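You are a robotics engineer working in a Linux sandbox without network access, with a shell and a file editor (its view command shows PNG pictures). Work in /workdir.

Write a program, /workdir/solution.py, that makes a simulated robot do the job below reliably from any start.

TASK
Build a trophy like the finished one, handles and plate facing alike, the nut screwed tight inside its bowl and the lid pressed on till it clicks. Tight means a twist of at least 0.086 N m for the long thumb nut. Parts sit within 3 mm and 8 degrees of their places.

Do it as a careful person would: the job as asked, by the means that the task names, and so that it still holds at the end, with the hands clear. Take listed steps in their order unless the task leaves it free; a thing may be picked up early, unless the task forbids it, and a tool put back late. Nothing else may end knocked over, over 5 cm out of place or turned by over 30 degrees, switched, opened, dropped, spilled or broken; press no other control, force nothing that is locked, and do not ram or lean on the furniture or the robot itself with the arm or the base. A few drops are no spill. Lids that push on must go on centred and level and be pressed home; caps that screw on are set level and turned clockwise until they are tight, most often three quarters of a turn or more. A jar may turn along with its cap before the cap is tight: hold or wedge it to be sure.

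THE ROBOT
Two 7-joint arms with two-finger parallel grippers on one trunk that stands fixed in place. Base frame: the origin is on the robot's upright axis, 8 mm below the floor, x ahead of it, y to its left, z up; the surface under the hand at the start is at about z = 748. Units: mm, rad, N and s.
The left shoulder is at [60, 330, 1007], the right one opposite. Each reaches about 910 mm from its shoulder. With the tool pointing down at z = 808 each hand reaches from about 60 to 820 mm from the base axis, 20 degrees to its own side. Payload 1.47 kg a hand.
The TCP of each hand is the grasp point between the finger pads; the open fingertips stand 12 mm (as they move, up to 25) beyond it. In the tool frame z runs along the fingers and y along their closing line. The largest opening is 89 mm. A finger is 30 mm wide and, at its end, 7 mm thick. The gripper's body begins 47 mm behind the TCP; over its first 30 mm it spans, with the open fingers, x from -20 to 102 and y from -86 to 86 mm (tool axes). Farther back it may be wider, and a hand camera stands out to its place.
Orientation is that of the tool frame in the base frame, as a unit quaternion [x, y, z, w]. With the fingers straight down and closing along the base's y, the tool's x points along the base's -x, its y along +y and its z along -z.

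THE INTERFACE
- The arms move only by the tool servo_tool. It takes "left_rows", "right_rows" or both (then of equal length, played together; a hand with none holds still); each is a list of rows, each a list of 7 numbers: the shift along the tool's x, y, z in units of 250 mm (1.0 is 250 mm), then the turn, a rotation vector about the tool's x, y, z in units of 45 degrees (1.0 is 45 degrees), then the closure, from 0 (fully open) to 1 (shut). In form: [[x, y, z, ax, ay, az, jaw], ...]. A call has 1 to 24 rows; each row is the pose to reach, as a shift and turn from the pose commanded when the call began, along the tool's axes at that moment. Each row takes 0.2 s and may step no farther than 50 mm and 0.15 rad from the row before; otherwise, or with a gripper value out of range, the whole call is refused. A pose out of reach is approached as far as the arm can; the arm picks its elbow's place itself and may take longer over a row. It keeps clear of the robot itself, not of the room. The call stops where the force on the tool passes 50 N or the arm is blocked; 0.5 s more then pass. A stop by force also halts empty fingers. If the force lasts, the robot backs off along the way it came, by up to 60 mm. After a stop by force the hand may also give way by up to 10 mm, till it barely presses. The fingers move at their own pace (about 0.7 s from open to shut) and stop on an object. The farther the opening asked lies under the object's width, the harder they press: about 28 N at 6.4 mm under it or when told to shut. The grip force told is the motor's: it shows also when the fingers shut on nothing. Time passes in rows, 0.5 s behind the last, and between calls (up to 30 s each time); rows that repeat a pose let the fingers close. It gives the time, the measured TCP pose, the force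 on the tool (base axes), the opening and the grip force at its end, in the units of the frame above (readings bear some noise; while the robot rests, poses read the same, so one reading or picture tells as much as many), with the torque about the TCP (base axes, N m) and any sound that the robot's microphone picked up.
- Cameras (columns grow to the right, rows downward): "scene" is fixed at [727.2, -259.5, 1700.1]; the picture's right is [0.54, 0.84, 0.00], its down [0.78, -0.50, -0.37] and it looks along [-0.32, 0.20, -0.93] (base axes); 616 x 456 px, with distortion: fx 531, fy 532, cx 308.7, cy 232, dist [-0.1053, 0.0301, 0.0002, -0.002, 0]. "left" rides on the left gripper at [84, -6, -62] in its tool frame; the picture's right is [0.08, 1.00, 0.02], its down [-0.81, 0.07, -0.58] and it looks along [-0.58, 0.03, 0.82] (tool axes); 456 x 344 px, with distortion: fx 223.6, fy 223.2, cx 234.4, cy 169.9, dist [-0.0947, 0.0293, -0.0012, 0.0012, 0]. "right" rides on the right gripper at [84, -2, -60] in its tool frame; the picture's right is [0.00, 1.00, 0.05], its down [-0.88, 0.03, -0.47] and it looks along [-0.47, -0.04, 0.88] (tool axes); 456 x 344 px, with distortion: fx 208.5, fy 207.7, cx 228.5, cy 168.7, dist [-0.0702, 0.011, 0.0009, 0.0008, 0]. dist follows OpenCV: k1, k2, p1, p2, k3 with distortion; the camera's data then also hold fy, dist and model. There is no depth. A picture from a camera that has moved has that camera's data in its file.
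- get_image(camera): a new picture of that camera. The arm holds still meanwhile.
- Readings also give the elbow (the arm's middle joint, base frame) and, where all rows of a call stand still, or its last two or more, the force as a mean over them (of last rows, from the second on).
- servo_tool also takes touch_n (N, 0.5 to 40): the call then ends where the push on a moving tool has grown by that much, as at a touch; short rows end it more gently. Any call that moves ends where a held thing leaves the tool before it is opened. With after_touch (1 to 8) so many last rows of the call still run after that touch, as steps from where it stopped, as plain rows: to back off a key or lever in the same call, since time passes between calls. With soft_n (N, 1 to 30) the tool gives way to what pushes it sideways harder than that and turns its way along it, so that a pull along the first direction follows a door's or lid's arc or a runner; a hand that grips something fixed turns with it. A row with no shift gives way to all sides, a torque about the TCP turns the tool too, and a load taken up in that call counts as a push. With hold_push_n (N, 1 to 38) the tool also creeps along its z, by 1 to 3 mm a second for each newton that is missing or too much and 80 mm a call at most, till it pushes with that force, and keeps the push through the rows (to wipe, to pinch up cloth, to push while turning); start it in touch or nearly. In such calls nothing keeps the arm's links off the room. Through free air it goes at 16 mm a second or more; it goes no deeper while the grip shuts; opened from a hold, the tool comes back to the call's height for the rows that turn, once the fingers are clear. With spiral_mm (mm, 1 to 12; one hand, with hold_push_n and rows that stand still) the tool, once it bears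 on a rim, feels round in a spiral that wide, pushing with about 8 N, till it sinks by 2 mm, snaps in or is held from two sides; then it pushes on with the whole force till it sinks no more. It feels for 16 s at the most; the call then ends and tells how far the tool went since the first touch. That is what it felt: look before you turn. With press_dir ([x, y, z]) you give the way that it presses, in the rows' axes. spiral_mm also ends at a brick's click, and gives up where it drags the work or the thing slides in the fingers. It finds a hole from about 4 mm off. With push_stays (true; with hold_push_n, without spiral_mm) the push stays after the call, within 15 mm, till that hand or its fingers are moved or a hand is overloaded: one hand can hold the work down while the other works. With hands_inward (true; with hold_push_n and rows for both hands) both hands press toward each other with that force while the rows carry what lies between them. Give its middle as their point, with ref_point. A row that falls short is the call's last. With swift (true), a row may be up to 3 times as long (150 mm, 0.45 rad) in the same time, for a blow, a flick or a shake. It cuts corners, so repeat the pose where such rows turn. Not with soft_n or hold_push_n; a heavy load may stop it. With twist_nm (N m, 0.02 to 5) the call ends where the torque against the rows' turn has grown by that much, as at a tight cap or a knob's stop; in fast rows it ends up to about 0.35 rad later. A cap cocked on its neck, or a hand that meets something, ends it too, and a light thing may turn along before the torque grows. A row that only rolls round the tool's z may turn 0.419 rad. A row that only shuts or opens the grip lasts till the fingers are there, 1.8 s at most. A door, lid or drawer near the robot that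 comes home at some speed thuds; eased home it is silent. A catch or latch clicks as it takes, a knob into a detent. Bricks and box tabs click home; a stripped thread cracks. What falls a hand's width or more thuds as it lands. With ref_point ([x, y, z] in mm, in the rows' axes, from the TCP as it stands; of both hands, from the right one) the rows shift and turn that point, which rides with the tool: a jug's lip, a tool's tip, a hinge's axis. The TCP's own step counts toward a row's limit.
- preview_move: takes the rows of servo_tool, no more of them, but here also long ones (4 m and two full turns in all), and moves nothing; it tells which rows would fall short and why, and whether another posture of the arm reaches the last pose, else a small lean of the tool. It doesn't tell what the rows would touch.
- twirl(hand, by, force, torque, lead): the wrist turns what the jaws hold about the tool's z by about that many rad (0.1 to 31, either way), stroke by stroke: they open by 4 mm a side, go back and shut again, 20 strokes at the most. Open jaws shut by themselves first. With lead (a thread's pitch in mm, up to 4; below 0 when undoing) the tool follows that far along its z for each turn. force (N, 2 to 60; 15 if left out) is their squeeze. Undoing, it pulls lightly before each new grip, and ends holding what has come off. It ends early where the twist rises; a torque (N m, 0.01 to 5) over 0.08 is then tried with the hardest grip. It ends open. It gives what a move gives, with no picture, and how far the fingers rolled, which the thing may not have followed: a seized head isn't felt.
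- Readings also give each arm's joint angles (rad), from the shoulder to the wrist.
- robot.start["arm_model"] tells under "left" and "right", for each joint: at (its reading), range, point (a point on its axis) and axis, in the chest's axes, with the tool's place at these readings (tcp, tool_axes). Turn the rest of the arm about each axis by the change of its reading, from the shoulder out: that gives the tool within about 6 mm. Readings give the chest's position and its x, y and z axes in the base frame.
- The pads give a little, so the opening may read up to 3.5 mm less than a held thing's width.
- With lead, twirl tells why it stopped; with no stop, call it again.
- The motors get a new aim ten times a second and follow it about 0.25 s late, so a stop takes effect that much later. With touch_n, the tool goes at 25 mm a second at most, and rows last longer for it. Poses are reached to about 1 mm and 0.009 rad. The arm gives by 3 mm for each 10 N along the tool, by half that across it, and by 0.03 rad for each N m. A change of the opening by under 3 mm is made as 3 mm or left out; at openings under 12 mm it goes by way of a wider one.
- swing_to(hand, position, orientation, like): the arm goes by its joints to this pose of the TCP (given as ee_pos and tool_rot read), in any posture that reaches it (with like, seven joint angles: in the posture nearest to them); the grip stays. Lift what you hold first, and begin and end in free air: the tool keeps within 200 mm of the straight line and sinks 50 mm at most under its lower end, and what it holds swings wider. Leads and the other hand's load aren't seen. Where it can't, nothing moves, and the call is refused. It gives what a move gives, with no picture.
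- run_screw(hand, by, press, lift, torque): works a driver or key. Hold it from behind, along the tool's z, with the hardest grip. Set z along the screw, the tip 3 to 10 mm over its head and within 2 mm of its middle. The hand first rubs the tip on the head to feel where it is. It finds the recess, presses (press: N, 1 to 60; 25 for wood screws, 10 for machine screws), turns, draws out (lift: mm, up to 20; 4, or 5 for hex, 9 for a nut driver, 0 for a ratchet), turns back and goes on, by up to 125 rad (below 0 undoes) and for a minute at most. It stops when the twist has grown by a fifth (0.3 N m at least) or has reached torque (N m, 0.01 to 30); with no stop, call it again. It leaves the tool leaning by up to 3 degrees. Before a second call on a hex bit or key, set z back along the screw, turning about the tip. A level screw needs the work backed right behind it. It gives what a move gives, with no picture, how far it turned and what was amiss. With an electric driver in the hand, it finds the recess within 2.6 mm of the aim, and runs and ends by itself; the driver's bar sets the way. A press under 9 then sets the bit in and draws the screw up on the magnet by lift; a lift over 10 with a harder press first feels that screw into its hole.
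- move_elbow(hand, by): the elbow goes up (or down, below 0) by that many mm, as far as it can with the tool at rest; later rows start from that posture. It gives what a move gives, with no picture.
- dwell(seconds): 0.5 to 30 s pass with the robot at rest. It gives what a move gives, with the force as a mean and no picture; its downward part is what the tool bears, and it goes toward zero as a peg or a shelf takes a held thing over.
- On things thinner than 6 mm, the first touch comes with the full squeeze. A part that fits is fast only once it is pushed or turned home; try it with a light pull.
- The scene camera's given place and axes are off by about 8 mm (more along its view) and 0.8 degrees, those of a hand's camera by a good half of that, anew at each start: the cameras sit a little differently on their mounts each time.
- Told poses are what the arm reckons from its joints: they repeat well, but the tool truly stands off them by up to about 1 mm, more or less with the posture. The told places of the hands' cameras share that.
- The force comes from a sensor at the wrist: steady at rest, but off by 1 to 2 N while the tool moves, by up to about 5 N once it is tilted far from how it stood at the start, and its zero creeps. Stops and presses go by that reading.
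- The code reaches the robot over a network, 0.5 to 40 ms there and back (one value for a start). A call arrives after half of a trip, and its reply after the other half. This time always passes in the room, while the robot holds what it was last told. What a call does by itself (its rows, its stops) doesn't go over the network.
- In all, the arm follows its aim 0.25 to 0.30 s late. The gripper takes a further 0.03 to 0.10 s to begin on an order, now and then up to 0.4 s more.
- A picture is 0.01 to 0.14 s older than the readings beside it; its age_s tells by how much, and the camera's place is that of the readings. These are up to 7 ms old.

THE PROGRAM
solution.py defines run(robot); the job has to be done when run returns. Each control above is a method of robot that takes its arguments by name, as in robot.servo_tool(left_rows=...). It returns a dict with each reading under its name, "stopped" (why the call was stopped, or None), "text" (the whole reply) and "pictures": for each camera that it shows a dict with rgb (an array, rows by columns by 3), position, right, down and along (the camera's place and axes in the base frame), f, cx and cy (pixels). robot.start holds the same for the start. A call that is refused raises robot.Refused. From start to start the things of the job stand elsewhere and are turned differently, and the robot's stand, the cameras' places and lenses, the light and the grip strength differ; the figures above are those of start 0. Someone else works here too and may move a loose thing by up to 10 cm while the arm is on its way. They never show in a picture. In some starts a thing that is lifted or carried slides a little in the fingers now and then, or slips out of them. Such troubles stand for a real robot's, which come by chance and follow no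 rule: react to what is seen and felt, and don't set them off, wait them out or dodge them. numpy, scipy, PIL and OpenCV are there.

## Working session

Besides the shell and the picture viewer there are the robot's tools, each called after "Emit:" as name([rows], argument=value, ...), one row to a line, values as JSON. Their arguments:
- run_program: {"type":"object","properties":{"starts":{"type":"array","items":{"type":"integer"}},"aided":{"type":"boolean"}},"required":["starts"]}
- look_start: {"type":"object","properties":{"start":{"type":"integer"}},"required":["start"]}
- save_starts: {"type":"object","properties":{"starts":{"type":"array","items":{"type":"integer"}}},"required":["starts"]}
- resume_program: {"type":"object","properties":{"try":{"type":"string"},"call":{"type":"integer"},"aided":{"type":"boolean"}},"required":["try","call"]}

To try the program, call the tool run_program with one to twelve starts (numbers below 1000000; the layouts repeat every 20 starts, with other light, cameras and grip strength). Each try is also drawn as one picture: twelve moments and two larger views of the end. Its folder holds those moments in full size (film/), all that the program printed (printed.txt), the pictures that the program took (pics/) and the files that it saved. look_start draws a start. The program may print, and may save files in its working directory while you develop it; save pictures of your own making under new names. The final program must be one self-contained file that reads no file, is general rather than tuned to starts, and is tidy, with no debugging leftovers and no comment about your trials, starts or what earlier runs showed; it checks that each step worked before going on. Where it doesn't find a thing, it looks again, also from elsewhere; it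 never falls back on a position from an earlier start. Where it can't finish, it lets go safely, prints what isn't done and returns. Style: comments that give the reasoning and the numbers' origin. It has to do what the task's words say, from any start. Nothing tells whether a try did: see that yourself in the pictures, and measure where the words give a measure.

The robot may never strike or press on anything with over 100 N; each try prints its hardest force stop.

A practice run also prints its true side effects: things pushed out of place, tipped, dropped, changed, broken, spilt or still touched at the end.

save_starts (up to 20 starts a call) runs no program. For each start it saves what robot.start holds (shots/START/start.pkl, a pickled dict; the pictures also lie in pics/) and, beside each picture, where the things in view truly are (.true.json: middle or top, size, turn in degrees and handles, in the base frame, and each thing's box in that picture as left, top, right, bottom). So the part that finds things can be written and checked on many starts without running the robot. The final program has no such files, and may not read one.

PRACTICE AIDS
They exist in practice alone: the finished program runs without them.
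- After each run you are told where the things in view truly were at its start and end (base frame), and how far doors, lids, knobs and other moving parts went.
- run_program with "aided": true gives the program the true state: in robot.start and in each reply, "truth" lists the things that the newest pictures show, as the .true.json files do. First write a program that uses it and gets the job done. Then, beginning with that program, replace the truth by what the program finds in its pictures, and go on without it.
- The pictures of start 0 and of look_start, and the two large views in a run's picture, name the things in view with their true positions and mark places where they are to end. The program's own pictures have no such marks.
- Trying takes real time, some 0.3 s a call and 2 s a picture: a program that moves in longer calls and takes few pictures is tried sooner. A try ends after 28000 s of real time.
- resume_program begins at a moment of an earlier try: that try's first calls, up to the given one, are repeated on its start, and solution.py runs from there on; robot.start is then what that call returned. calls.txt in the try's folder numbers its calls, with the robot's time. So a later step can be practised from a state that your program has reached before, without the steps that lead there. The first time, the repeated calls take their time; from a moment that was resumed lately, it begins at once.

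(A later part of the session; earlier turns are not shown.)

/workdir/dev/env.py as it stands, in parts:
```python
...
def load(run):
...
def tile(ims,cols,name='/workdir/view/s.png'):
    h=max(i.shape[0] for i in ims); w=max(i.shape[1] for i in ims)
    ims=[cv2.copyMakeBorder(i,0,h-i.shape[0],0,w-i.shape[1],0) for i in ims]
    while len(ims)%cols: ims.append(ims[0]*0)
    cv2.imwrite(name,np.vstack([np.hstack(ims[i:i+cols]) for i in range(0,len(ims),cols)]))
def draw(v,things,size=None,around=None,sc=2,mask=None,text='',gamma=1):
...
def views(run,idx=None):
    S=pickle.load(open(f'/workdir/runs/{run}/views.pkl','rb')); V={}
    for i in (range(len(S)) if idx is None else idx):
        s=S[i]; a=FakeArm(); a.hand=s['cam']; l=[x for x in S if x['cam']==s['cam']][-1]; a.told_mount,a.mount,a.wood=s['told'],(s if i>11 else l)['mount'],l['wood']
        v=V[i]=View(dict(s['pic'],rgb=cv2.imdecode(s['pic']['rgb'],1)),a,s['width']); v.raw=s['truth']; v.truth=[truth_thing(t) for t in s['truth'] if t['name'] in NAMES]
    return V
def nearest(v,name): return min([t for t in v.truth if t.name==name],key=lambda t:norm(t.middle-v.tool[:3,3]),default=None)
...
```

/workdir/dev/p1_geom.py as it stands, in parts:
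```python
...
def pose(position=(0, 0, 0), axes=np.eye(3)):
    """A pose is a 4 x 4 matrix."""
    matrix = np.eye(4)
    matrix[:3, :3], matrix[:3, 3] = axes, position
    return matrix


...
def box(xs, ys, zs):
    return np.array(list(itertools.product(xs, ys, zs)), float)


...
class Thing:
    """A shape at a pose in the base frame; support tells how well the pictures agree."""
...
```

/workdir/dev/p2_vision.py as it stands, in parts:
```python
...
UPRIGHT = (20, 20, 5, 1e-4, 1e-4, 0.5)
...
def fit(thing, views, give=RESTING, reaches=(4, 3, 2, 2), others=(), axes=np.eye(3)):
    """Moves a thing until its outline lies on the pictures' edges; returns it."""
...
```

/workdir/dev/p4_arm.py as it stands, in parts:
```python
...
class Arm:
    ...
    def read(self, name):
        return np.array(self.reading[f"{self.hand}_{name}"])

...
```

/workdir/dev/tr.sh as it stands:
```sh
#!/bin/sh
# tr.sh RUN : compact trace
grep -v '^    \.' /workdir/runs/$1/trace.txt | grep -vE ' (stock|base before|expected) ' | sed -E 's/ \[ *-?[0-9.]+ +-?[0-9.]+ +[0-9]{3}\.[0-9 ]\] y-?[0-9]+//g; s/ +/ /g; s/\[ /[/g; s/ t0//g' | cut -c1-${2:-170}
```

Emit:
run_program(starts=[40,41,47,52,58,59,57,46], aided=true)

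```text
start 40: the program ran to its end; ended at 674 s after 288 calls; force stops 0; side effects: none; picture: runs/017_start40/film.png
truly, at the start (base frame, mm): marble trophy base middle [603.0, -88.0, 807.0], turned -99.0 degrees; trophy plate middle [500.0, -176.0, 753.0], turned -170.0 degrees; trophy plinth middle [450.0, -261.0, 744.0], turned -85.0 degrees; trophy collar middle [521.0, -303.0, 741.0], turned -66.0 degrees; trophy column middle [569.0, -240.0, 758.0], turned -73.0 degrees; trophy collar middle [583.0, 75.0, 741.0], turned -75.0 degrees; trophy stem middle [591.0, 134.0, 749.0], turned -155.0 degrees; trophy bowl middle [510.0, 115.0, 755.0], turned -132.0 degrees; long thumb nut middle [552.0, 209.0, 745.0], turned -40.0 degrees; star lid middle [466.0, -424.0, 763.0], turned 21.0 degrees; red trophy parts tray middle [499.0, -251.0, 742.0], turned 56.0 degrees; blue trophy parts tray middle [543.0, 158.0, 740.0], turned 81.0 degrees; paint brush middle [637.0, -316.0, 738.0], turned 74.0 degrees; paint brush middle [684.0, -310.0, 738.0], turned 77.0 degrees
truly, at the end (base frame, mm): marble trophy base middle [604.0, -88.0, 807.0], turned -99.0 degrees; trophy plate middle [563.0, -82.0, 779.0], turned -99.0 degrees; trophy plinth middle [618.0, -91.0, 770.0], turned 171.0 degrees; trophy collar middle [618.0, -91.0, 781.0], turned -60.0 degrees; trophy column middle [618.0, -90.0, 806.0], turned -96.0 degrees; trophy collar middle [618.0, -91.0, 831.0], turned 134.0 degrees; trophy stem middle [618.0, -90.0, 847.0], turned 144.0 degrees; trophy bowl middle [618.0, -90.0, 877.0], turned 81.0 degrees; long thumb nut middle [617.0, -91.0, 890.0], turned 91.0 degrees; star lid middle [618.0, -90.0, 919.0], turned -99.0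 degrees
The trophy is built: the nut is tight and the lid has clicked.
clock 674 real 1037 pics 56

start 41: the program ran to its end; ended at 825 s after 353 calls; force stops 0; side effects: none; picture: runs/017_start41/film.png
truly, at the start (base frame, mm): marble trophy base middle [624.0, -101.0, 821.0], turned -5.0 degrees; trophy plate middle [516.0, -262.0, 766.0], turned 145.0 degrees; trophy plinth middle [506.0, -158.0, 757.0], turned -171.0 degrees; trophy collar middle [412.0, -175.0, 754.0], turned 67.0 degrees; trophy column middle [419.0, -284.0, 771.0], turned -67.0 degrees; trophy collar middle [512.0, 245.0, 754.0], turned 39.0 degrees; trophy stem middle [540.0, 149.0, 762.0], turned -150.0 degrees; trophy bowl middle [594.0, 209.0, 768.0], turned -93.0 degrees; long thumb nut middle [472.0, -397.0, 754.0], turned -9.0 degrees; star lid middle [612.0, 113.0, 781.0], turned -128.0 degrees; paint brush middle [610.0, -299.0, 752.0], turned 83.0 degrees; red trophy parts tray middle [470.0, -232.0, 755.0], turned -83.0 degrees; paint brush middle [648.0, -295.0, 752.0], turned 81.0 degrees; blunt pencil middle [569.0, -571.0, 750.0], turned 71.0 degrees; blunt pencil middle [604.0, -562.0, 750.0], turned 77.0 degrees; blunt pencil middle [626.0, -567.0, 750.0], turned 80.0 degrees
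truly, at the end (base frame, mm): marble trophy base middle [624.0, -101.0, 821.0], turned -5.0 degrees; trophy plate middle [621.0, -143.0, 792.0], turned -5.0 degrees; trophy plinth middle [626.0, -88.0, 783.0], turned 84.0 degrees; trophy collar middle [626.0, -87.0, 794.0], turned -58.0 degrees; trophy bowl middle [626.0, -88.0, 890.0], turned 174.0 degrees; star lid middle [626.0, -88.0, 933.0], turned 175.0 degrees; blunt pencil middle [569.0, -571.0, 750.0], turned 71.0 degrees
truly, parts that move: shavings drawer slides from 0 (shut) to 60 (open) mm: 0 at the start, 0 to 0 on the way, 0 at the end
Setback with the collar: the collar wasn't between the jaws
Setback with the nut: the arm fell short of its aim
The trophy is built: the nut is tight and the lid has clicked.
clock 824 real 1237 pics 74

start 47: the program ran to its end; ended at 749 s after 321 calls; force stops 0; side effects: none; picture: runs/017_start47/film.png
truly, at the start (base frame, mm): marble trophy base middle [568.0, 40.0, 813.0], turned -172.0 degrees; trophy plate middle [543.0, -117.0, 759.0], turned 172.0 degrees; trophy plinth middle [554.0, -172.0, 750.0], turned 71.0 degrees; trophy collar middle [645.0, -170.0, 747.0], turned 164.0 degrees; trophy column middle [626.0, -114.0, 764.0], turned 177.0 degrees; trophy collar middle [608.0, 207.0, 747.0], turned 176.0 degrees; trophy stem middle [627.0, 270.0, 755.0], turned -150.0 degrees; trophy bowl middle [525.0, 233.0, 761.0], turned 161.0 degrees; long thumb nut middle [556.0, 303.0, 751.0], turned 69.0 degrees; star lid middle [610.0, -301.0, 770.0], turned 24.0 degrees; red trophy parts tray middle [592.0, -140.0, 748.0], turned 93.0 degrees; blue trophy parts tray middle [581.0, 264.0, 746.0], turned 80.0 degrees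; paint brush middle [726.0, -155.0, 745.0], turned 86.0 degrees; paint brush middle [751.0, -123.0, 745.0], turned 86.0 degrees
truly, at the end (base frame, mm): marble trophy base middle [569.0, 40.0, 813.0], turned -172.0 degrees; trophy plate middle [563.0, 81.0, 785.0], turned -172.0 degrees; trophy plinth middle [571.0, 26.0, 776.0], turned 8.0 degrees; trophy collar middle [571.0, 25.0, 787.0], turned -84.0 degrees; trophy stem middle [571.0, 25.0, 853.0], turned 51.0 degrees; trophy bowl middle [571.0, 25.0, 883.0], turned -172.0 degrees; long thumb nut middle [571.0, 26.0, 896.0], turned 31.0 degrees; star lid middle [571.0, 25.0, 925.0], turned 8.0 degrees
truly, parts that move: sharpener crank turns from 0 (shut) to 360 (open) degrees: -0 at the start, -0 to -0 on the way, -0 at the end
Setback with the bowl: the hand met something on its way to the bowl
Setback with the bowl: the hand met something on its way to the bowl
Setback with the bowl: the bowl can't be gripped where it is
The trophy is built: the nut is tight and the lid has clicked.
clock 749 real 1163 pics 69

start 52: the program ran to its end; ended at 859 s after 366 calls; force stops 0; side effects: none; picture: runs/017_start52/film.png
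truly, at the start (base frame, mm): marble trophy base middle [555.0, 123.0, 820.0], turned -152.0 degrees; trophy plate middle [503.0, 311.0, 765.0], turned -83.0 degrees; trophy plinth middle [462.0, 402.0, 756.0], turned 28.0 degrees; trophy collar middle [411.0, 359.0, 753.0], turned -164.0 degrees; trophy column middle [447.0, 283.0, 770.0], turned -131.0 degrees; trophy collar middle [406.0, -52.0, 753.0], turned -28.0 degrees; trophy stem middle [451.0, -146.0, 761.0], turned -72.0 degrees; trophy bowl middle [482.0, -50.0, 767.0], turned 142.0 degrees; long thumb nut middle [537.0, -113.0, 757.0], turned 31.0 degrees; star lid middle [570.0, -228.0, 776.0], turned -73.0 degrees; red trophy parts tray middle [470.0, 322.0, 754.0], turned -61.0 degrees; finished trophy middle [465.0, 567.0, 854.0], turned -109.0 degrees; blue trophy parts tray middle [485.0, -100.0, 752.0], turned -70.0 degrees; paint brush middle [647.0, -103.0, 751.0], turned 95.0 degrees; greeting card middle [665.0, 472.0, 746.0], turned -76.0 degrees
truly, at the end (base frame, mm): marble trophy base middle [555.0, 121.0, 820.0], turned -153.0 degrees; trophy plate middle [536.0, 158.0, 791.0], turned -153.0 degrees; trophy plinth middle [561.0, 108.0, 782.0], turned -153.0 degrees; trophy collar middle [561.0, 108.0, 793.0], turned -131.0 degrees; trophy column middle [561.0, 108.0, 818.0], turned -173.0 degrees; trophy collar middle [561.0, 108.0, 843.0], turned 157.0 degrees; trophy stem middle [561.0, 109.0, 859.0], turned 150.0 degrees; trophy bowl middle [561.0, 109.0, 889.0], turned 26.0 degrees; long thumb nut middle [561.0, 109.0, 902.0], turned 120.0 degrees; star lid middle [561.0, 109.0, 932.0], turned -153.0 degrees; finished trophy middle [465.0, 567.0, 854.0], turned -109.0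 degrees; red trophy parts tray middle [470.0, 322.0, 754.0], turned -61.0 degrees
truly, parts that move: glue gun stand switch turns from -12 (shut) to 12 (open) degrees: -12 at the start, -12 to -12 on the way, -12 at the end; sharpener crank turns from 0 (shut) to 360 (open) degrees: -0 at the start, -0 to -0 on the way, -0 at the end
Setback with the plate: the arm fell short of its aim
Setback with the nut: the base isn't where it was
The trophy is built: the nut is tight and the lid has clicked.
clock 859 real 1192 pics 76

start 58: the program ran to its end; ended at 623 s after 314 calls; force stops 0; side effects: none; picture: runs/017_start58/film.png
truly, at the start (base frame, mm): marble trophy base middle [696.0, -94.0, 817.0], turned -59.0 degrees; trophy plate middle [502.0, -249.0, 762.0], turned -82.0 degrees; trophy plinth middle [497.0, -341.0, 753.0], turned 11.0 degrees; trophy collar middle [587.0, -351.0, 750.0], turned 92.0 degrees; trophy column middle [574.0, -218.0, 767.0], turned 178.0 degrees; trophy collar middle [656.0, 10.0, 750.0], turned -73.0 degrees; trophy stem middle [671.0, 114.0, 758.0], turned -34.0 degrees; trophy bowl middle [582.0, 62.0, 764.0], turned 114.0 degrees; long thumb nut middle [566.0, -477.0, 750.0], turned 120.0 degrees; star lid middle [585.0, 145.0, 777.0], turned -63.0 degrees; blue trophy parts tray middle [622.0, 101.0, 749.0], turned 75.0 degrees; red trophy parts tray middle [538.0, -274.0, 751.0], turned 92.0 degrees; paint brush middle [695.0, -357.0, 748.0], turned 83.0 degrees; finished trophy middle [709.0, 302.0, 851.0], turned -33.0 degrees
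truly, at the end (base frame, mm): marble trophy base middle [698.0, -94.0, 817.0], turned -56.0 degrees; trophy plate middle [663.0, -118.0, 788.0], turned -56.0 degrees; trophy plinth middle [709.0, -85.0, 779.0], turned 34.0 degrees; trophy collar middle [709.0, -86.0, 790.0], turned 24.0 degrees; trophy column middle [709.0, -85.0, 815.0], turned 101.0 degrees; trophy collar middle [709.0, -86.0, 840.0], turned 25.0 degrees; trophy stem middle [709.0, -86.0, 856.0], turned -74.0 degrees; trophy bowl middle [709.0, -86.0, 886.0], turned -52.0 degrees; long thumb nut middle [709.0, -86.0, 905.0], turned 122.0 degrees; star lid middle [585.0, 145.0, 777.0], turned -63.0 degrees
Setback with the collar: the collar isn't where it was
Setback with the nut: no hand reaches the nut from above
Setback with the nut: no hand reaches the nut from above
Setback with the nut: no hand reaches the nut from above
Setback with the nut: no hand reaches the nut from above
Setback with the nut: no hand reaches the nut from above
Setback with the nut: no hand reaches the nut from above
Setback with the nut: no hand reaches the nut from above
Setback with the nut: no hand reaches the nut from above
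Not done, still to be fitted: nut, lid
clock 623 real 909 pics 73

start 59: the program ran to its end; ended at 960 s after 434 calls; force stops 0; side effects: none; picture: runs/017_start59/film.png
truly, at the start (base frame, mm): marble trophy base middle [629.0, 160.0, 805.0], turned 53.0 degrees; trophy plate middle [591.0, -9.0, 751.0], turned -150.0 degrees; trophy plinth middle [600.0, -121.0, 742.0], turned 15.0 degrees; trophy collar middle [668.0, -91.0, 739.0], turned 113.0 degrees; trophy column middle [666.0, -25.0, 756.0], turned 60.0 degrees; trophy collar middle [595.0, 328.0, 739.0], turned 158.0 degrees; trophy stem middle [576.0, 391.0, 747.0], turned 169.0 degrees; trophy bowl middle [501.0, 317.0, 753.0], turned -13.0 degrees; long thumb nut middle [564.0, 445.0, 743.0], turned -22.0 degrees; star lid middle [648.0, -218.0, 761.0], turned 34.0 degrees; blue trophy parts tray middle [543.0, 356.0, 738.0], turned 105.0 degrees; red trophy parts tray middle [631.0, -63.0, 740.0], turned 103.0 degrees
truly, at the end (base frame, mm): marble trophy base middle [629.0, 160.0, 805.0], turned 53.0 degrees; trophy plate middle [662.0, 134.0, 777.0], turned 53.0 degrees; trophy plinth middle [618.0, 168.0, 768.0], turned -37.0 degrees; trophy collar middle [617.0, 168.0, 779.0], turned 69.0 degrees; trophy column middle [618.0, 168.0, 804.0], turned 116.0 degrees; trophy collar middle [619.0, 168.0, 829.0], turned -150.0 degrees; trophy bowl middle [618.0, 168.0, 874.0], turned 53.0 degrees; long thumb nut middle [564.0, 443.0, 743.0], turned -109.0 degrees; star lid middle [648.0, -218.0, 761.0], turned 34.0 degrees; finished trophy middle [556.0, 614.0, 839.0], turned -24.0 degrees
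truly, parts that move: sharpener crank turns from 0 (shut) to 360 (open) degrees: -0 at the start, -0 to -0 on the way, -0 at the end; shavings drawer slides from 0 (shut) to 60 (open) mm: 0 at the start, 0 to 0 on the way, 0 at the end
Setback with the column: the column isn't where it was
Setback with the nut: the nut can't be gripped where it is
Setback with the nut: the nut can't be gripped where it is
Setback with the nut: the nut can't be gripped where it is
Setback with the nut: the hand met something on its way to the nut
Setback with the nut: the nut can't be gripped where it is
Setback with the nut: the hand met something on its way to the nut
Setback with the nut: the nut can't be gripped where it is
Setback with the nut: the nut can't be gripped where it is
Not done, still to be fitted: nut, lid
clock 960 real 1224 pics 134

start 57: the program ran to its end; ended at 731 s after 308 calls; force stops 0; side effects: none; picture: runs/017_start57/film.png
truly, at the start (base frame, mm): marble trophy base middle [563.0, -82.0, 817.0], turned -114.0 degrees; trophy plate middle [556.0, 91.0, 763.0], turned -76.0 degrees; trophy plinth middle [558.0, 184.0, 754.0], turned -5.0 degrees; trophy collar middle [472.0, 171.0, 751.0], turned 75.0 degrees; trophy column middle [512.0, 97.0, 768.0], turned -180.0 degrees; trophy collar middle [397.0, -211.0, 751.0], turned -109.0 degrees; trophy stem middle [384.0, -267.0, 759.0], turned 85.0 degrees; trophy bowl middle [457.0, -246.0, 765.0], turned -77.0 degrees; long thumb nut middle [425.0, -348.0, 755.0], turned 148.0 degrees; star lid middle [471.0, -447.0, 773.0], turned -153.0 degrees; blue trophy parts tray middle [441.0, -273.0, 750.0], turned -98.0 degrees; red trophy parts tray middle [538.0,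 133.0, 752.0], turned -82.0 degrees; paint brush middle [634.0, -355.0, 748.0], turned 81.0 degrees; paint brush middle [663.0, -327.0, 748.0], turned 84.0 degrees
truly, at the end (base frame, mm): marble trophy base middle [563.0, -82.0, 817.0], turned -114.0 degrees; trophy plate middle [525.0, -65.0, 789.0], turned -114.0 degrees; trophy plinth middle [575.0, -88.0, 780.0], turned -114.0 degrees; trophy collar middle [576.0, -88.0, 791.0], turned 163.0 degrees; trophy column middle [576.0, -88.0, 816.0], turned 92.0 degrees; trophy collar middle [576.0, -88.0, 841.0], turned 151.0 degrees; trophy stem middle [576.0, -88.0, 857.0], turned 173.0 degrees; trophy bowl middle [576.0, -88.0, 887.0], turned 65.0 degrees; long thumb nut middle [576.0, -88.0, 900.0], turned -139.0 degrees; star lid middle [576.0, -88.0, 929.0], turned -114.0 degrees
Setback with the bowl: the bowl isn't where it was
The trophy is built: the nut is tight and the lid has clicked.
clock 731 real 1177 pics 68

start 46: the program ran to its end; ended at 685 s after 278 calls; force stops 0; side effects: none; picture: runs/017_start46/film.png
truly, at the start (base frame, mm): marble trophy base middle [611.0, -125.0, 807.0], turned -150.0 degrees; trophy plate middle [556.0, 59.0, 752.0], turned 159.0 degrees; trophy plinth middle [599.0, 108.0, 743.0], turned -28.0 degrees; trophy collar middle [514.0, 143.0, 740.0], turned -129.0 degrees; trophy column middle [507.0, 91.0, 757.0], turned 36.0 degrees; trophy collar middle [422.0, -284.0, 740.0], turned 26.0 degrees; trophy stem middle [442.0, -351.0, 748.0], turned -51.0 degrees; trophy bowl middle [514.0, -259.0, 754.0], turned -148.0 degrees; long thumb nut middle [458.0, -393.0, 756.0], turned -168.0 degrees; star lid middle [528.0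, -354.0, 767.0], turned 118.0 degrees; blue trophy parts tray middle [478.0, -322.0, 739.0], turned -84.0 degrees; paint brush middle [607.0, -361.0, 738.0], turned 97.0 degrees; paint brush middle [654.0, -373.0, 738.0], turned 82.0 degrees; red trophy parts tray middle [548.0, 102.0, 741.0], turned -113.0 degrees; blunt pencil middle [586.0, -603.0, 736.0], turned 78.0 degrees; blunt pencil middle [613.0, -640.0, 736.0], turned 78.0 degrees
truly, at the end (base frame, mm): marble trophy base middle [611.0, -125.0, 807.0], turned -150.0 degrees; trophy plate middle [591.0, -89.0, 778.0], turned -150.0 degrees; trophy plinth middle [618.0, -137.0, 769.0], turned 120.0 degrees; trophy collar middle [619.0, -137.0, 830.0], turned -23.0 degrees; trophy column middle [618.0, -138.0, 805.0], turned -65.0 degrees; trophy collar middle [618.0, -137.0, 780.0], turned -69.0 degrees; trophy stem middle [619.0, -138.0, 846.0], turned -66.0 degrees; trophy bowl middle [618.0, -138.0, 876.0], turned -151.0 degrees; long thumb nut middle [618.0, -137.0, 889.0], turned 22.0 degrees; star lid middle [618.0, -138.0, 919.0], turned 30.0 degrees
Setback with the plinth: the hand met something on its way to the plinth
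The trophy is built: the nut is tight and the lid has clicked.
clock 685 real 1025 pics 54
```

```bash
cd /workdir; for s in 40 41 47 52 58 59 57 46; do echo "== $s"; dev/tr.sh 017_start$s 130 | grep -E " (hook|SLID|gap|twirled|tight|SNAP|CAUGHT|spiral) " | sed -E 's/<tray.*//; s/the twist at the wrist rose to the//; s/^[0-9]+ //' | tr '\n' ';'; grep -m1 gripped runs/017_start$s/trace.txt; done; for s in 41 47 52 46; do echo "== $s"; dev/tr.sh 017_start$s 130 | grep -B3 SETBACK; done
```

```text
== 40
#30 hook [-0.1 -0.5 -2. ];#31 SLID [-10.6 10.6 0. ] [-7.3 11. -0. ] <collar 0.83 E[-0. 0.7 -0.6]> ;#48 CAUGHT -1.37;#48 spiral [-0.2 1.9 -6.6];#50 gap 6.21;#50 twirled  torque asked for [-0.1 0. 0.4];#50 gap 0.11;#51 tight <bowl 0.78 E[-0.1 -0.1 -0.7] dy0>;#54 SNAP 20;100 #15 gripped 2.60 17.8
== 41
#19 hook [0.8 -0.6 -2.9];#20 SLID [-9.6 -23.1 0. ] [-11.4 -20.5 0. ] <plinth 0.83 E[0.3 -1.1 0.4] dy0> ;#33 hook [0.8 -0.1 -2. ];#34 SLID [17.7 -17.7 0. ] [14.2 -15.1 0. ] <collar 0.85 E[-0.2 -0.3 0.4]> ;#51 CAUGHT -0.58;#51 spiral [1.6 1.3 -52.9];#68 gap 5.99;#68 twirled  torque asked for [0.6 1.9 1.8];#68 gap 0.29;#69 tight <bowl 0.72 E[-0.4 -1.2 0.3] dy1>;#72 SNAP 20;103 #15 gripped 2.40 24.7
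== 47
#63 gap 5.79;#63 twirled  torque asked for [-0.6 -0.9 -1.4];#63 gap -0.01;#64 tight <bowl 0.75 E[-0.9 -0.1 0.1] dy0>;#67 SNAP 20;105 #15 gripped 2.50 23.8
== 52
#31 hook [-0.1 0.3 -2.5];#32 SLID [15. 0. 0.] [12.7 -1.4 -0. ] <collar 0.83 E[0.4 0.1 0.1]> ;#35 CAUGHT -1.97;#35 spiral [0.8 1. -55.3];#39 CAUGHT -1.29;#39 spiral [-0.5 0.6 -46.5];#43 CAUGHT -0.98;#43 spiral [-3.9 -1.6 -20.9];#70 gap 5.95;#70 twirled  torque asked for [-0.1 -0.7 -0.2];#70 gap -0.25;#71 tight <bowl 0.71 E[0.5 0.1 0.1] dy-0>;#74 SNAP 28;121 #16 gripped 2.40 24.7
== 58
#18 hook [0.1 -0.4 -2.3];#19 SLID [17.7 17.7 0. ] [18. 15.8 0. ] <plinth 0.92 E[-1. 0.1 -0. ] dy-0> ;#46 hook [1. 0.2 -2.8];#47 SLID [-9.6 23.1 0. ] [-10.6 20.2 -0. ] <collar 0.88 E[-0.2 -0.1 -0. ]> ;#64 CAUGHT 0.01;#64 spiral [4. -0.9 -4.4];104 #15 gripped 2.20 17.8
== 59
#16 CAUGHT -2.00;#16 spiral [-1.1 0.2 -16.1];102 #15 gripped 2.40 18.6
== 57
#62 gap 5.99;#62 twirled  torque asked for [0.6 0.3 1. ];#62 gap 0.09;#63 tight <bowl 0.73 E[0.1 -0.6 -0.3] dy1>;#66 SNAP 20;101 #15 gripped 2.40 24.6
== 46
#34 CAUGHT -2.07;#34 spiral [0.7 1.5 -55.4];#48 gap 6.44;#48 twirled  torque asked for [1. 0.1 -0.1];#48 gap 0.44;#49 tight <bowl 0.72 E[0.1 -0.3 -0.4] dy1>;#52 SNAP 12;106 #15 gripped 2.40 24.0
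== 41
322 #35 confirm <collar 0.77 E[-0.3 -0.5 0.4]>
327 #36 confirm <collar 0.70 E[-0.3 -1.3 0.4]>
329 #36 gripped 0.00 21.5
330 #36 SETBACK the collar wasn't between the jaws
--
518 #59 seated [0.2 0.2 0.5] True
522 #60 base <base 0.64 E[0.1 -1.3 -0.3] dy-1>
522 #60 placed <bowl 0.80 E[-0.6 -0.8 0.4] dy-0>
540 #61 SETBACK the arm fell short of its aim
== 47
342 #38 placed <stem 0.62 E[-0.1 -0. 0.1]>
342 #38 MOVE <bowl 0.56 E[-0.8 0.9 0.2] dy-86> left 20.00 0.00 74
350 #39 confirm <bowl 0.60 E[-0.5 0.3 0.2] dy-89>
356 #39 SETBACK the hand met something on its way to the bowl
358 #39 MOVE <bowl 0.56 E[-0.5 0.3 0.2] dy88> left 13.55 0.00 65
361 #40 confirm <bowl 0.60 E[0.4 0.2 0.2] dy84>
368 #40 SETBACK the hand met something on its way to the bowl
370 #40 SETBACK the bowl can't be gripped where it is
== 52
43 #11 SURVEY 745.10 <tray 0.67> <tray 0.71> <base 0.66 E[0.2 -0.2 -0.6] dy0>
89 #12 SETBACK the arm fell short of its aim
--
458 #48 gripped 15.60 28.3
473 #49 in hand <nut 0.66 E[-1.1 -1.4 0.3]> [-1. 0.1 0.2]
473 #49 base <base 0.19 E[1.4 -1.1 -0.6] dy-1>
473 #49 SETBACK the base isn't where it was
== 46
139 #18 placed <plate 0.44 E[-1.1 0.7 -0.4] dy-0>
139 #18 MOVE <plinth 0.81 E[-0.7 -0.5 -0.4] dy0> right 10.87 35.00 70
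150 #19 confirm <plinth 0.93 E[0.1 -0.4 -0.4] dy1>
158 #19 SETBACK the hand met something on its way to the plinth
```

```bash
cd /workdir && cat > dev/t18.py <<'EOF'
exec(open('/workdir/dev/env.py').read())
ims=[]
for a in sys.argv[2:]:
    run,i=a.split(':'); i=int(i); v=views(run,[i])[i]; ims.append(draw(v,[],sc=float(sys.argv[1]),text=a))
tile(ims,min(len(ims),3))
EOF
dev/tr.sh 017_start41 150 | grep -E "#3[456] " ; dev/tr.sh 017_start41 150 | grep -E "#48 " | head -3; dev/tr.sh 017_start59 150 | sed -n '/placed <bowl/,$p' | grep -v SURVEY | head -24; awk '/#19 confirm/{f=1} f{print; n++} n>4{exit}' runs/017_start46/trace.txt | cut -c1-110;  python3 dev/t18.py 1 017_start41:35 017_start41:36 017_start52:49 017_start46:19 017_start46:21 017_start58:64
```

```text
310 #34 SLID [17.7 -17.7 0. ] [14.2 -15.1 0. ] <collar 0.85 E[-0.2 -0.3 0.4]> <tray 0.69 E[-96.6 -400.8 0.6] dy7> <tray 0.68 E[0.8 -0.1 0.6] dy-0>
310 #34 MOVE <collar 0.85 E[-0.2 -0.3 0.4]> right 13.92 18.00 48.50
322 #35 confirm <collar 0.77 E[-0.3 -0.5 0.4]>
327 #36 confirm <collar 0.70 E[-0.3 -1.3 0.4]>
329 #36 gripped 0.00 21.5
330 #36 SETBACK the collar wasn't between the jaws
372 #48 SURVEY 746.37 <tray 0.67 E[0.3 -0.9 -2.4] dy0> <tray 0.63 E[100. 399.9 -2.4] dy-7> <base 0.63 E[0.3 -1.1 -0.3] dy-0>
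372 #48 MOVE <collar 0.87 E[-0.2 -0.7 0.4]> left 10.65 18.00 48.50
444 #55 placed <bowl 0.56 E[1. -0.3 0.9] dy-0>
458 #57 confirm <nut 0.42 t90 E[0.4 1.5 -0.1] t90>
458 #57 inspect [3.1 31.4] <nut 0.74 t90 E[0.6 1.6 -0.1] t90>
458 #57 SETBACK the nut can't be gripped where it is
548 #71 confirm <nut 0.43 t90 E[0.2 1. -0.1] t90>
548 #71 inspect [31.6 2.9] <nut 0.77 t90 E[0.2 1.1 -0.1] t90>
548 #71 SETBACK the nut can't be gripped where it is
633 #85 confirm <nut 0.50 t90 E[0.7 1. -0.1] t90>
633 #85 inspect [2.5 22.2] <nut 0.75 t90 E[0.8 1.3 -0.1] t90>
633 #85 SETBACK the nut can't be gripped where it is
718 #99 confirm <nut 0.43 t90 E[-0.2 1.2 -0.1] t90>
718 #99 inspect [8.7 21.4] <nut 0.75 t90 E[-0.3 1.4 -0.1] t90>
718 #99 MOVE <nut 0.75 t90 E[-0.3 1.4 -0.1] t90> left 4.13 90.00 23
726 #100 confirm <nut 0.35 t90 E[0.7 1.3 -0.1] t90>
733 #100 SETBACK the hand met something on its way to the nut
750 #102 confirm <nut 0.42 t90 E[0.4 1.6 -0.1] t90>
750 #102 inspect [27.7 2.2] <nut 0.43 t90 E[0.9 1.5 -0.1] t90>
750 #102 SETBACK the nut can't be gripped where it is
837 #116 confirm <nut 0.49 t90 E[0.4 1.1 -0.1] t90>
837 #116 inspect [21.6 2.8] <nut 0.77 t90 E[0.4 1.3 -0.1] t90>
837 #116 MOVE <nut 0.77 t90 E[0.4 1.3 -0.1] t90> left 3.96 90.00 23
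842 #117 confirm <nut 0.43 t90 E[1.8 1.4 -0.1] t90>
849 #117 SETBACK the hand met something on its way to the nut
866 #119 confirm <nut 0.43 t90 E[0.7 1.7 -0.1] t90>
150 #19 confirm <plinth 0.93 [599.1 107.6 742.6] y63 t0 E[ 0.1 -0.4 -0.4] t0 dy1>
    . 152.8 r [596.  108.9 834.3] e[-0.6  0.   0.1] r4 F[ 0.2 -0.4 -0.7] w70.0 q[ 0.9  0.8 -0.1  1.3 -0.7  0.9
    . 156.9 r [597.2 109.2 773.8] e[0.6 0.3 9.6] r3 F[-0.2 -0.7  0. ] w70.0 q[ 0.9  0.9 -0.1  1.3 -0.7  0.9  1
    . 158.0 r [597.3 109.4 773.9] e[0.7 0.5 9.7] r3 F[-0.1  0.  -0.2] w70.0 q[ 0.9  0.9 -0.1  1.3 -0.7  0.9  1
158 #19 SETBACK the hand met something on its way to the plinth
```

View /workdir/view/s.png

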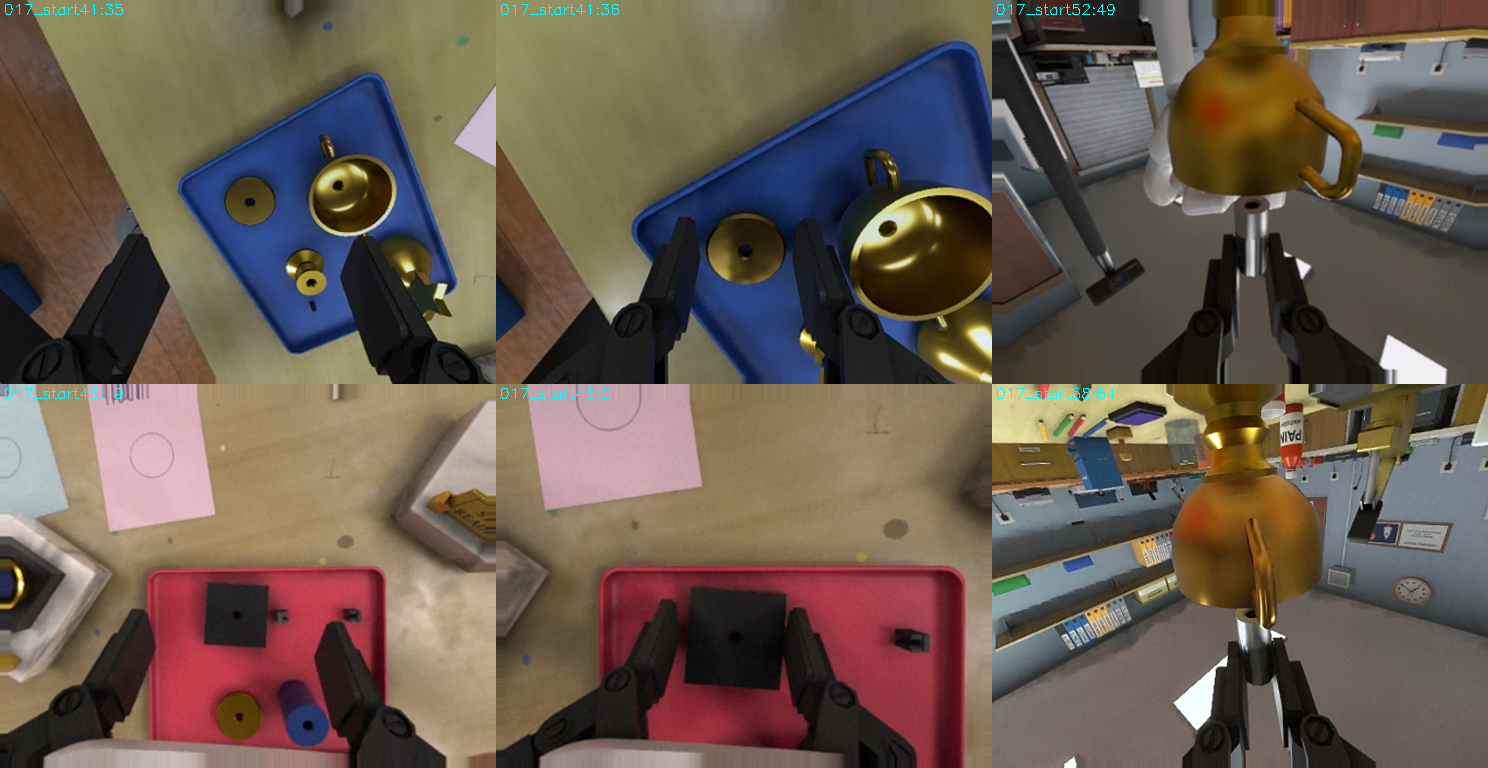

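```bash
cd /workdir && awk '/#35 confirm/{f=1} f{print; n++} n>6{exit}' runs/017_start41/trace.txt | cut -c1-100; awk '/#61 confirm/{f=1} f{print; n++} n>32{exit}' runs/017_start58/trace.txt | sed -E 's/ q\[[^]]*\]//' | cut -c1-150; python3 - <<'EOF'
exec(open('/workdir/dev/env.py').read())
S=pickle.load(open('/workdir/runs/017_start58/views.pkl','rb'))
for i in range(55,67): print(i,[(t['name'][-4:],t['centre'],t['yaw']) for t in S[i]['truth'] if t['name'][-4:] in('base','bowl')])
S=pickle.load(open('/workdir/runs/017_start41/views.pkl','rb'))
for i in (36,38): print(i,[(t['name'][-4:],t['centre'],t['yaw']) for t in S[i]['truth'] if t['name'][-4:] in('llar',)])
EOF
```

```text
322 #35 confirm <collar 0.77 [527.7 228.5 754.4] y0 t0 E[-0.3 -0.5  0.4] t0>
    . 323.1 r [528.6 230.3 849.8] e[-0.   0.3  0.2] r5 F[ 0.2 -0.3 -0.2] w48.8 q[ 0.8  0.8  0.   1.3
    . 327.3 r [528.6 230.1 779.9] e[-0.   0.1  0.3] r5 F[ 0.4 -0.2  0.1] w48.8 q[ 0.8  0.9  0.   1.3
327 #36 confirm <collar 0.70 [527.7 227.7 754.4] y-0 t0 E[-0.3 -1.3  0.4] t0>
    . 328.8 r [532.5 229.7 786. ] e[ 3.9 -0.3  6.4] r12 F[ 1.9 -2.2  6.7] w0.0 q[ 0.8  0.9  0.   1.3
329 #36 gripped 0.00 21.5
    . 330.4 r [532.7 230.  786. ] e[ 4.1 -0.   6.4] r12 F[0.3 0.  0.1] w48.5 q[ 0.8  0.9  0.   1.3  
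515 #61 confirm <nut 0.42 [ 565.2 -477.6  750. ] y-63 t90 E[-0.8 -0.6 -0. ] t90>
515 #61 inspect [ 6.8 13.9] <nut 0.48 [ 565. -478.  750.] y-243 t90 E[-1. -1. -0.] t90>
515 #61 MOVE <nut 0.48 [ 565. -478.  750.] y-243 t90 E[-1. -1. -0.] t90> right 11.00 -90.00 32
    . 517.9 r [ 549.6 -463.5 1049.5] e[-0.5 -0.2 -0.5] r5 F[ 0.3  0.1 -0.8] w88.8  
    . 518.7 r [ 557.3 -462.6 1050.4] e[0.2 0.4 0.4] r2 F[ 0.1  0.4 -0.4] w88.8  
    . 520.7 r [ 556.8 -463.4  839.2] e[-0.3 -0.4  0.2] r3 F[ 0.3 -0.1  0.1] w88.8  
521 #62 confirm <nut 0.65 [ 565.5 -478.3  750. ] y-240 t90 E[-0.5 -1.3 -0. ] t90>
    . 522.1 r [ 556.9 -463.3  839.4] e[-0.1  0.   0.4] r3 F[ 0.3  0.  -0.3] w31.8  
    . 526.3 r [ 556.9 -463.4  769.1] e[-0.1 -0.1  0.1] r5 F[ 0.2  0.  -0.6] w31.8 ['touch_n'] 
526 #63 confirm <nut 0.31 [ 565.7 -478.7  750. ] y-242 t90 E[-0.3 -1.7 -0. ] t90>
    . 527.5 r [ 556.8 -463.4  769. ] e[-0.2 -0.1  0. ] r5 F[ 0.1  0.  -0.5] w15.9  
528 #63 gripped 15.90 21.1
    . 528.8 r [ 556.7 -463.4  783.9] e[-0.3 -0.1 -0.1] r6 F[-0.2  0.3 -0.6] w15.9  
    . 530.2 r [ 556.5 -463.   839.5] e[-0.5  0.3  0.5] r6 F[ 0.1  0.2 -0.8] w15.9  
    . 534.9 r [ 585.  -402.5 1012.9] e[-0.2  0.   0.2] r6 F[ 0.2 -0.4 -0.1] w15.9  
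    . 539.4 r [ 688.6 -218.6 1013.2] e[ 1.  -0.6  0.5] r8 F[0.3 0.2 0.9] w15.5  
    . 541.8 r [695.8 -71.5 963. ] e[0.2 0.1 0.3] r3 F[-0.7  1.2  1.2] w15.5  
542 #64 expected <nut 0.39 [707.2 -86.2 946.2] y-52 t0 E[ 0.2 -1.2 -0.8] t2>
542 #64 in hand <nut 0.39 [707.  -86.  948.1] y-52 t0 E[ 0.  -1.   1.1] t2> [-1.8  0.  -0.3]
542 #64 base <base 0.41 [694.  -92.  816.3] y-59 t0 E[-1.   2.  -0.7] t0 dy-0>
    . 543.0 r [695.1 -70.4 934.4] e[ 0.6 -0.3  0.5] r5 F[-0.7  1.6  0.9] w15.5  
    . 545.4 r [695.6 -71.6 925.8] e[ 1.1 -1.5  3.1] r3 F[0.9 0.8 1.7] w15.5 ['touch_n'] ['stopped in row 8 (right hand): the force on the tool changed
    . 546.8 r [695.4 -71.5 925.9] e[ 0.9 -1.4  3.2] r5 F[0.6 1.  2.2] w15.5 ['touch_n'] ['stopped in row 3 (right hand): the force on the tool changed
547 #64 CAUGHT 0.01
    . 557.3 r [698.5 -71.  921.5] e[ 4.  -0.9 -4.4] r21 F[-1.1 -1.4  1.7] w15.5 ['hold_push_n', 'spiral_mm'] ['the right tool went since the first tou
557 #64 spiral [ 4.  -0.9 -4.4]
    . 558.4 r [698.8 -72.1 921.2] e[ 0.3 -1.1  6. ] r3 F[-0.7 -1.7  2. ] w15.5 ['touch_n'] ['stopped in row 3 (right hand): the force on the tool chan
558 #64 seated [ 4.3 -2.   1. ] True
    . 559.4 r [698.9 -69.9 921.2] e[0.4 1.1 0. ] r3 F[-0.8  1.8  1.1] w24.8  
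    . 560.5 r [698.4 -70.1 962.5] e[-0.1  0.9 -0.2] r2 F[-0.8  1.5  0.9] w24.8  
    . 561.7 r [ 699.   -69.2 1049.8] e[ 0.5  1.8 -0.2] r2 F[-0.7  1.4  0.7] w24.4  
    . 565.5 r [ 698.8 -190.6 1050.1] e[ 0.1 -0.4  0.1] r5 F[-1.9  2.5 -1.4] w24.8  
    . 567.6 r [ 698.9 -190.1  958.9] e[0.2 0.1 0.3] r3 F[-2.   2.1 -1.1] w88.8  
55 [('base', [695.0, -94.0, 817.0], -59.0), ('bowl', [582.0, 63.0, 764.0], 114.0)]
56 [('base', [695.0, -94.0, 817.0], -59.0), ('bowl', [582.0, 63.0, 764.0], 114.0)]
57 [('base', [695.0, -94.0, 817.0], -59.0), ('bowl', [582.0, 63.0, 764.0], 114.0)]
58 [('base', [695.0, -94.0, 817.0], -59.0), ('bowl', [707.0, -86.0, 945.0], -56.0)]
59 [('base', [695.0, -94.0, 817.0], -59.0), ('bowl', [707.0, -86.0, 886.0], -56.0)]
60 [('base', [695.0, -94.0, 817.0], -59.0), ('bowl', [707.0, -86.0, 886.0], -56.0)]
61 [('base', [695.0, -94.0, 817.0], -59.0), ('bowl', [707.0, -86.0, 886.0], -56.0)]
62 [('base', [695.0, -94.0, 817.0], -59.0), ('bowl', [707.0, -86.0, 886.0], -56.0)]
63 [('base', [695.0, -94.0, 817.0], -59.0), ('bowl', [707.0, -86.0, 886.0], -56.0)]
64 [('base', [695.0, -94.0, 817.0], -59.0), ('bowl', [707.0, -86.0, 886.0], -56.0)]
65 [('base', [698.0, -94.0, 817.0], -56.0), ('bowl', [709.0, -86.0, 886.0], -52.0)]
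66 [('base', [698.0, -94.0, 817.0], -56.0), ('bowl', [709.0, -86.0, 886.0], -52.0)]
36 [('llar', [626.0, -87.0, 794.0], -58.0), ('llar', [528.0, 229.0, 754.0], 39.0)]
38 [('llar', [626.0, -87.0, 794.0], -58.0), ('llar', [525.0, 234.0, 754.0], 41.0)]
```

```bash
cd /workdir && cat > dev/t19.py <<'EOF'
exec(open('/workdir/dev/env.py').read())
ims=[]
for run,i in (('017_start52',49),('017_start58',64)):
    v=views(run,[i])[i]; b=nearest(v,'bowl'); fit(b,[v],UPRIGHT,(8,6,4,4,3)); print(b.support,b.middle-nearest(v,'bowl').middle)
    s=Thing('stem',b.pose@pose(-24*Z))
    ims.append(draw(v,[b,s],500,np.vstack([b.corners,s.corners])))
v=views('017_start59',[100])[100]; n=nearest(v,'nut'); ims.append(draw(v,[],500,n.middle+box((-60,60),(-60,60),(0,))))
tile(ims,3)
EOF
python3 dev/t19.py
```

```text
0.4349570069386429 [0. 0. 0.]
0.5415249736490874 [0. 0. 0.]
```

View /workdir/view/s.png

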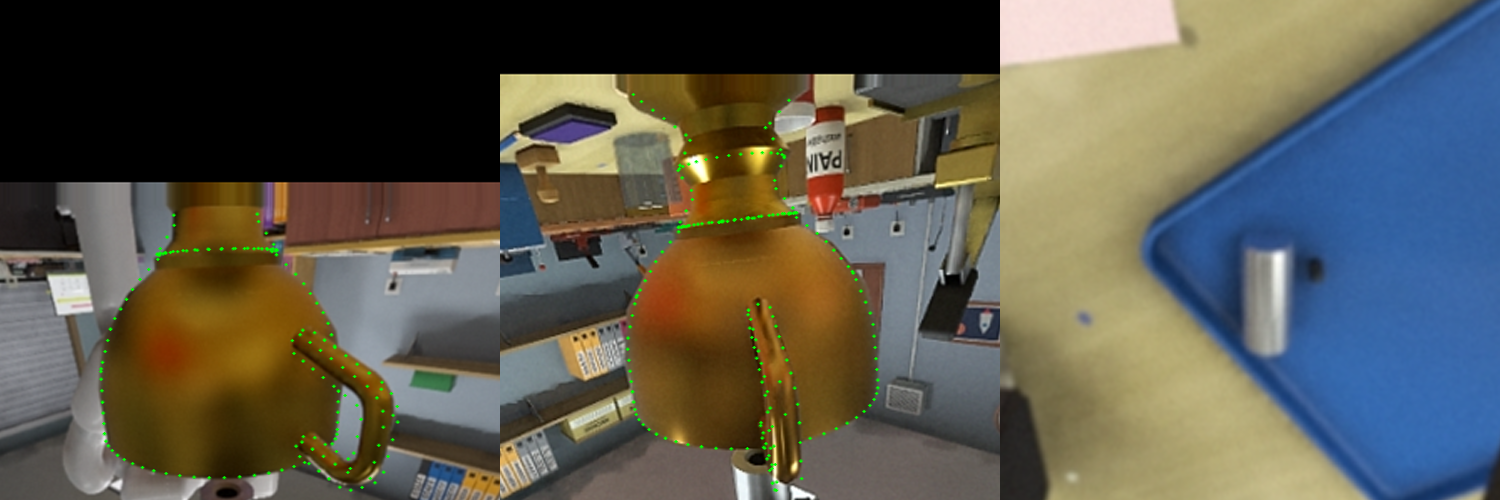

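```bash
cd /workdir && for s in 41 52; do grep -m1 "out of reach" runs/017_start$s/trace.txt | cut -c1-230; done; grep -h -m1 -o "out of reach.*" runs/017_start41/calls.txt | cut -c1-300; cat runs/01[67]*/trace.txt | grep -v "out of reach" | grep -oE "q\[ *[0-9.]+ +-?[0-9.]+" | awk '{gsub("q\\[",""); if ($1>=1.1) print $1,$2}' | sort | uniq -c | tr '\n' ';'
```

```text
    . 538.6 l [ 381.2 -387.9  949.9] e[ -0.1  -0.4 109.1] r4 F[-1.  -0.9  0.2] w88.7 q[ 1.4  1.  -0.   1.  -1.1  1.   1.7]  ['left hand out of reach, approached as far as the arm can: row 4 (row 4: the arm would meet the other arm
    . 87.4 r [419.  292.1 901.5] e[ 0.  -0.2 67.4] r4 F[-0.3  0.3 -0.1] w88.8 q[ 1.3  0.7 -0.1  1.5 -1.3  0.9  2. ]  ['right hand out of reach, approached as far as the arm can: row 6 (row 6: the arm would meet the other arm; sho'
      1 1.1 0.3;      2 1.1 0.4;      7 1.1 0.5;      5 1.1 0.6;      7 1.1 0.7;     11 1.1 0.8;     10 1.1 0.9;      9 1.1 1.;      6 1.1 1.1;      1 1.2 -0.2;      1 1.2 0.2;      3 1.2 0.3;      5 1.2 0.4;      5 1.2 0.5;      3 1.2 0.6;      8 1.2 0.7;     16 1.2 0.8;     14 1.2 0.9;      5 1.2 1.;      1 1.2 1.1;      1 1.3 -0.2;      1 1.3 0.1;      4 1.3 0.2;      2 1.3 0.3;      1 1.3 0.4;      6 1.3 0.6;      1 1.3 0.9;      1 1.3 1.;      3 1.3 1.1;      4 1.3 1.2;      2 1.4 0.9;      1 1.5 -0.7;      1 1.5 -0.8;      1 1.9 -0.6;
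```

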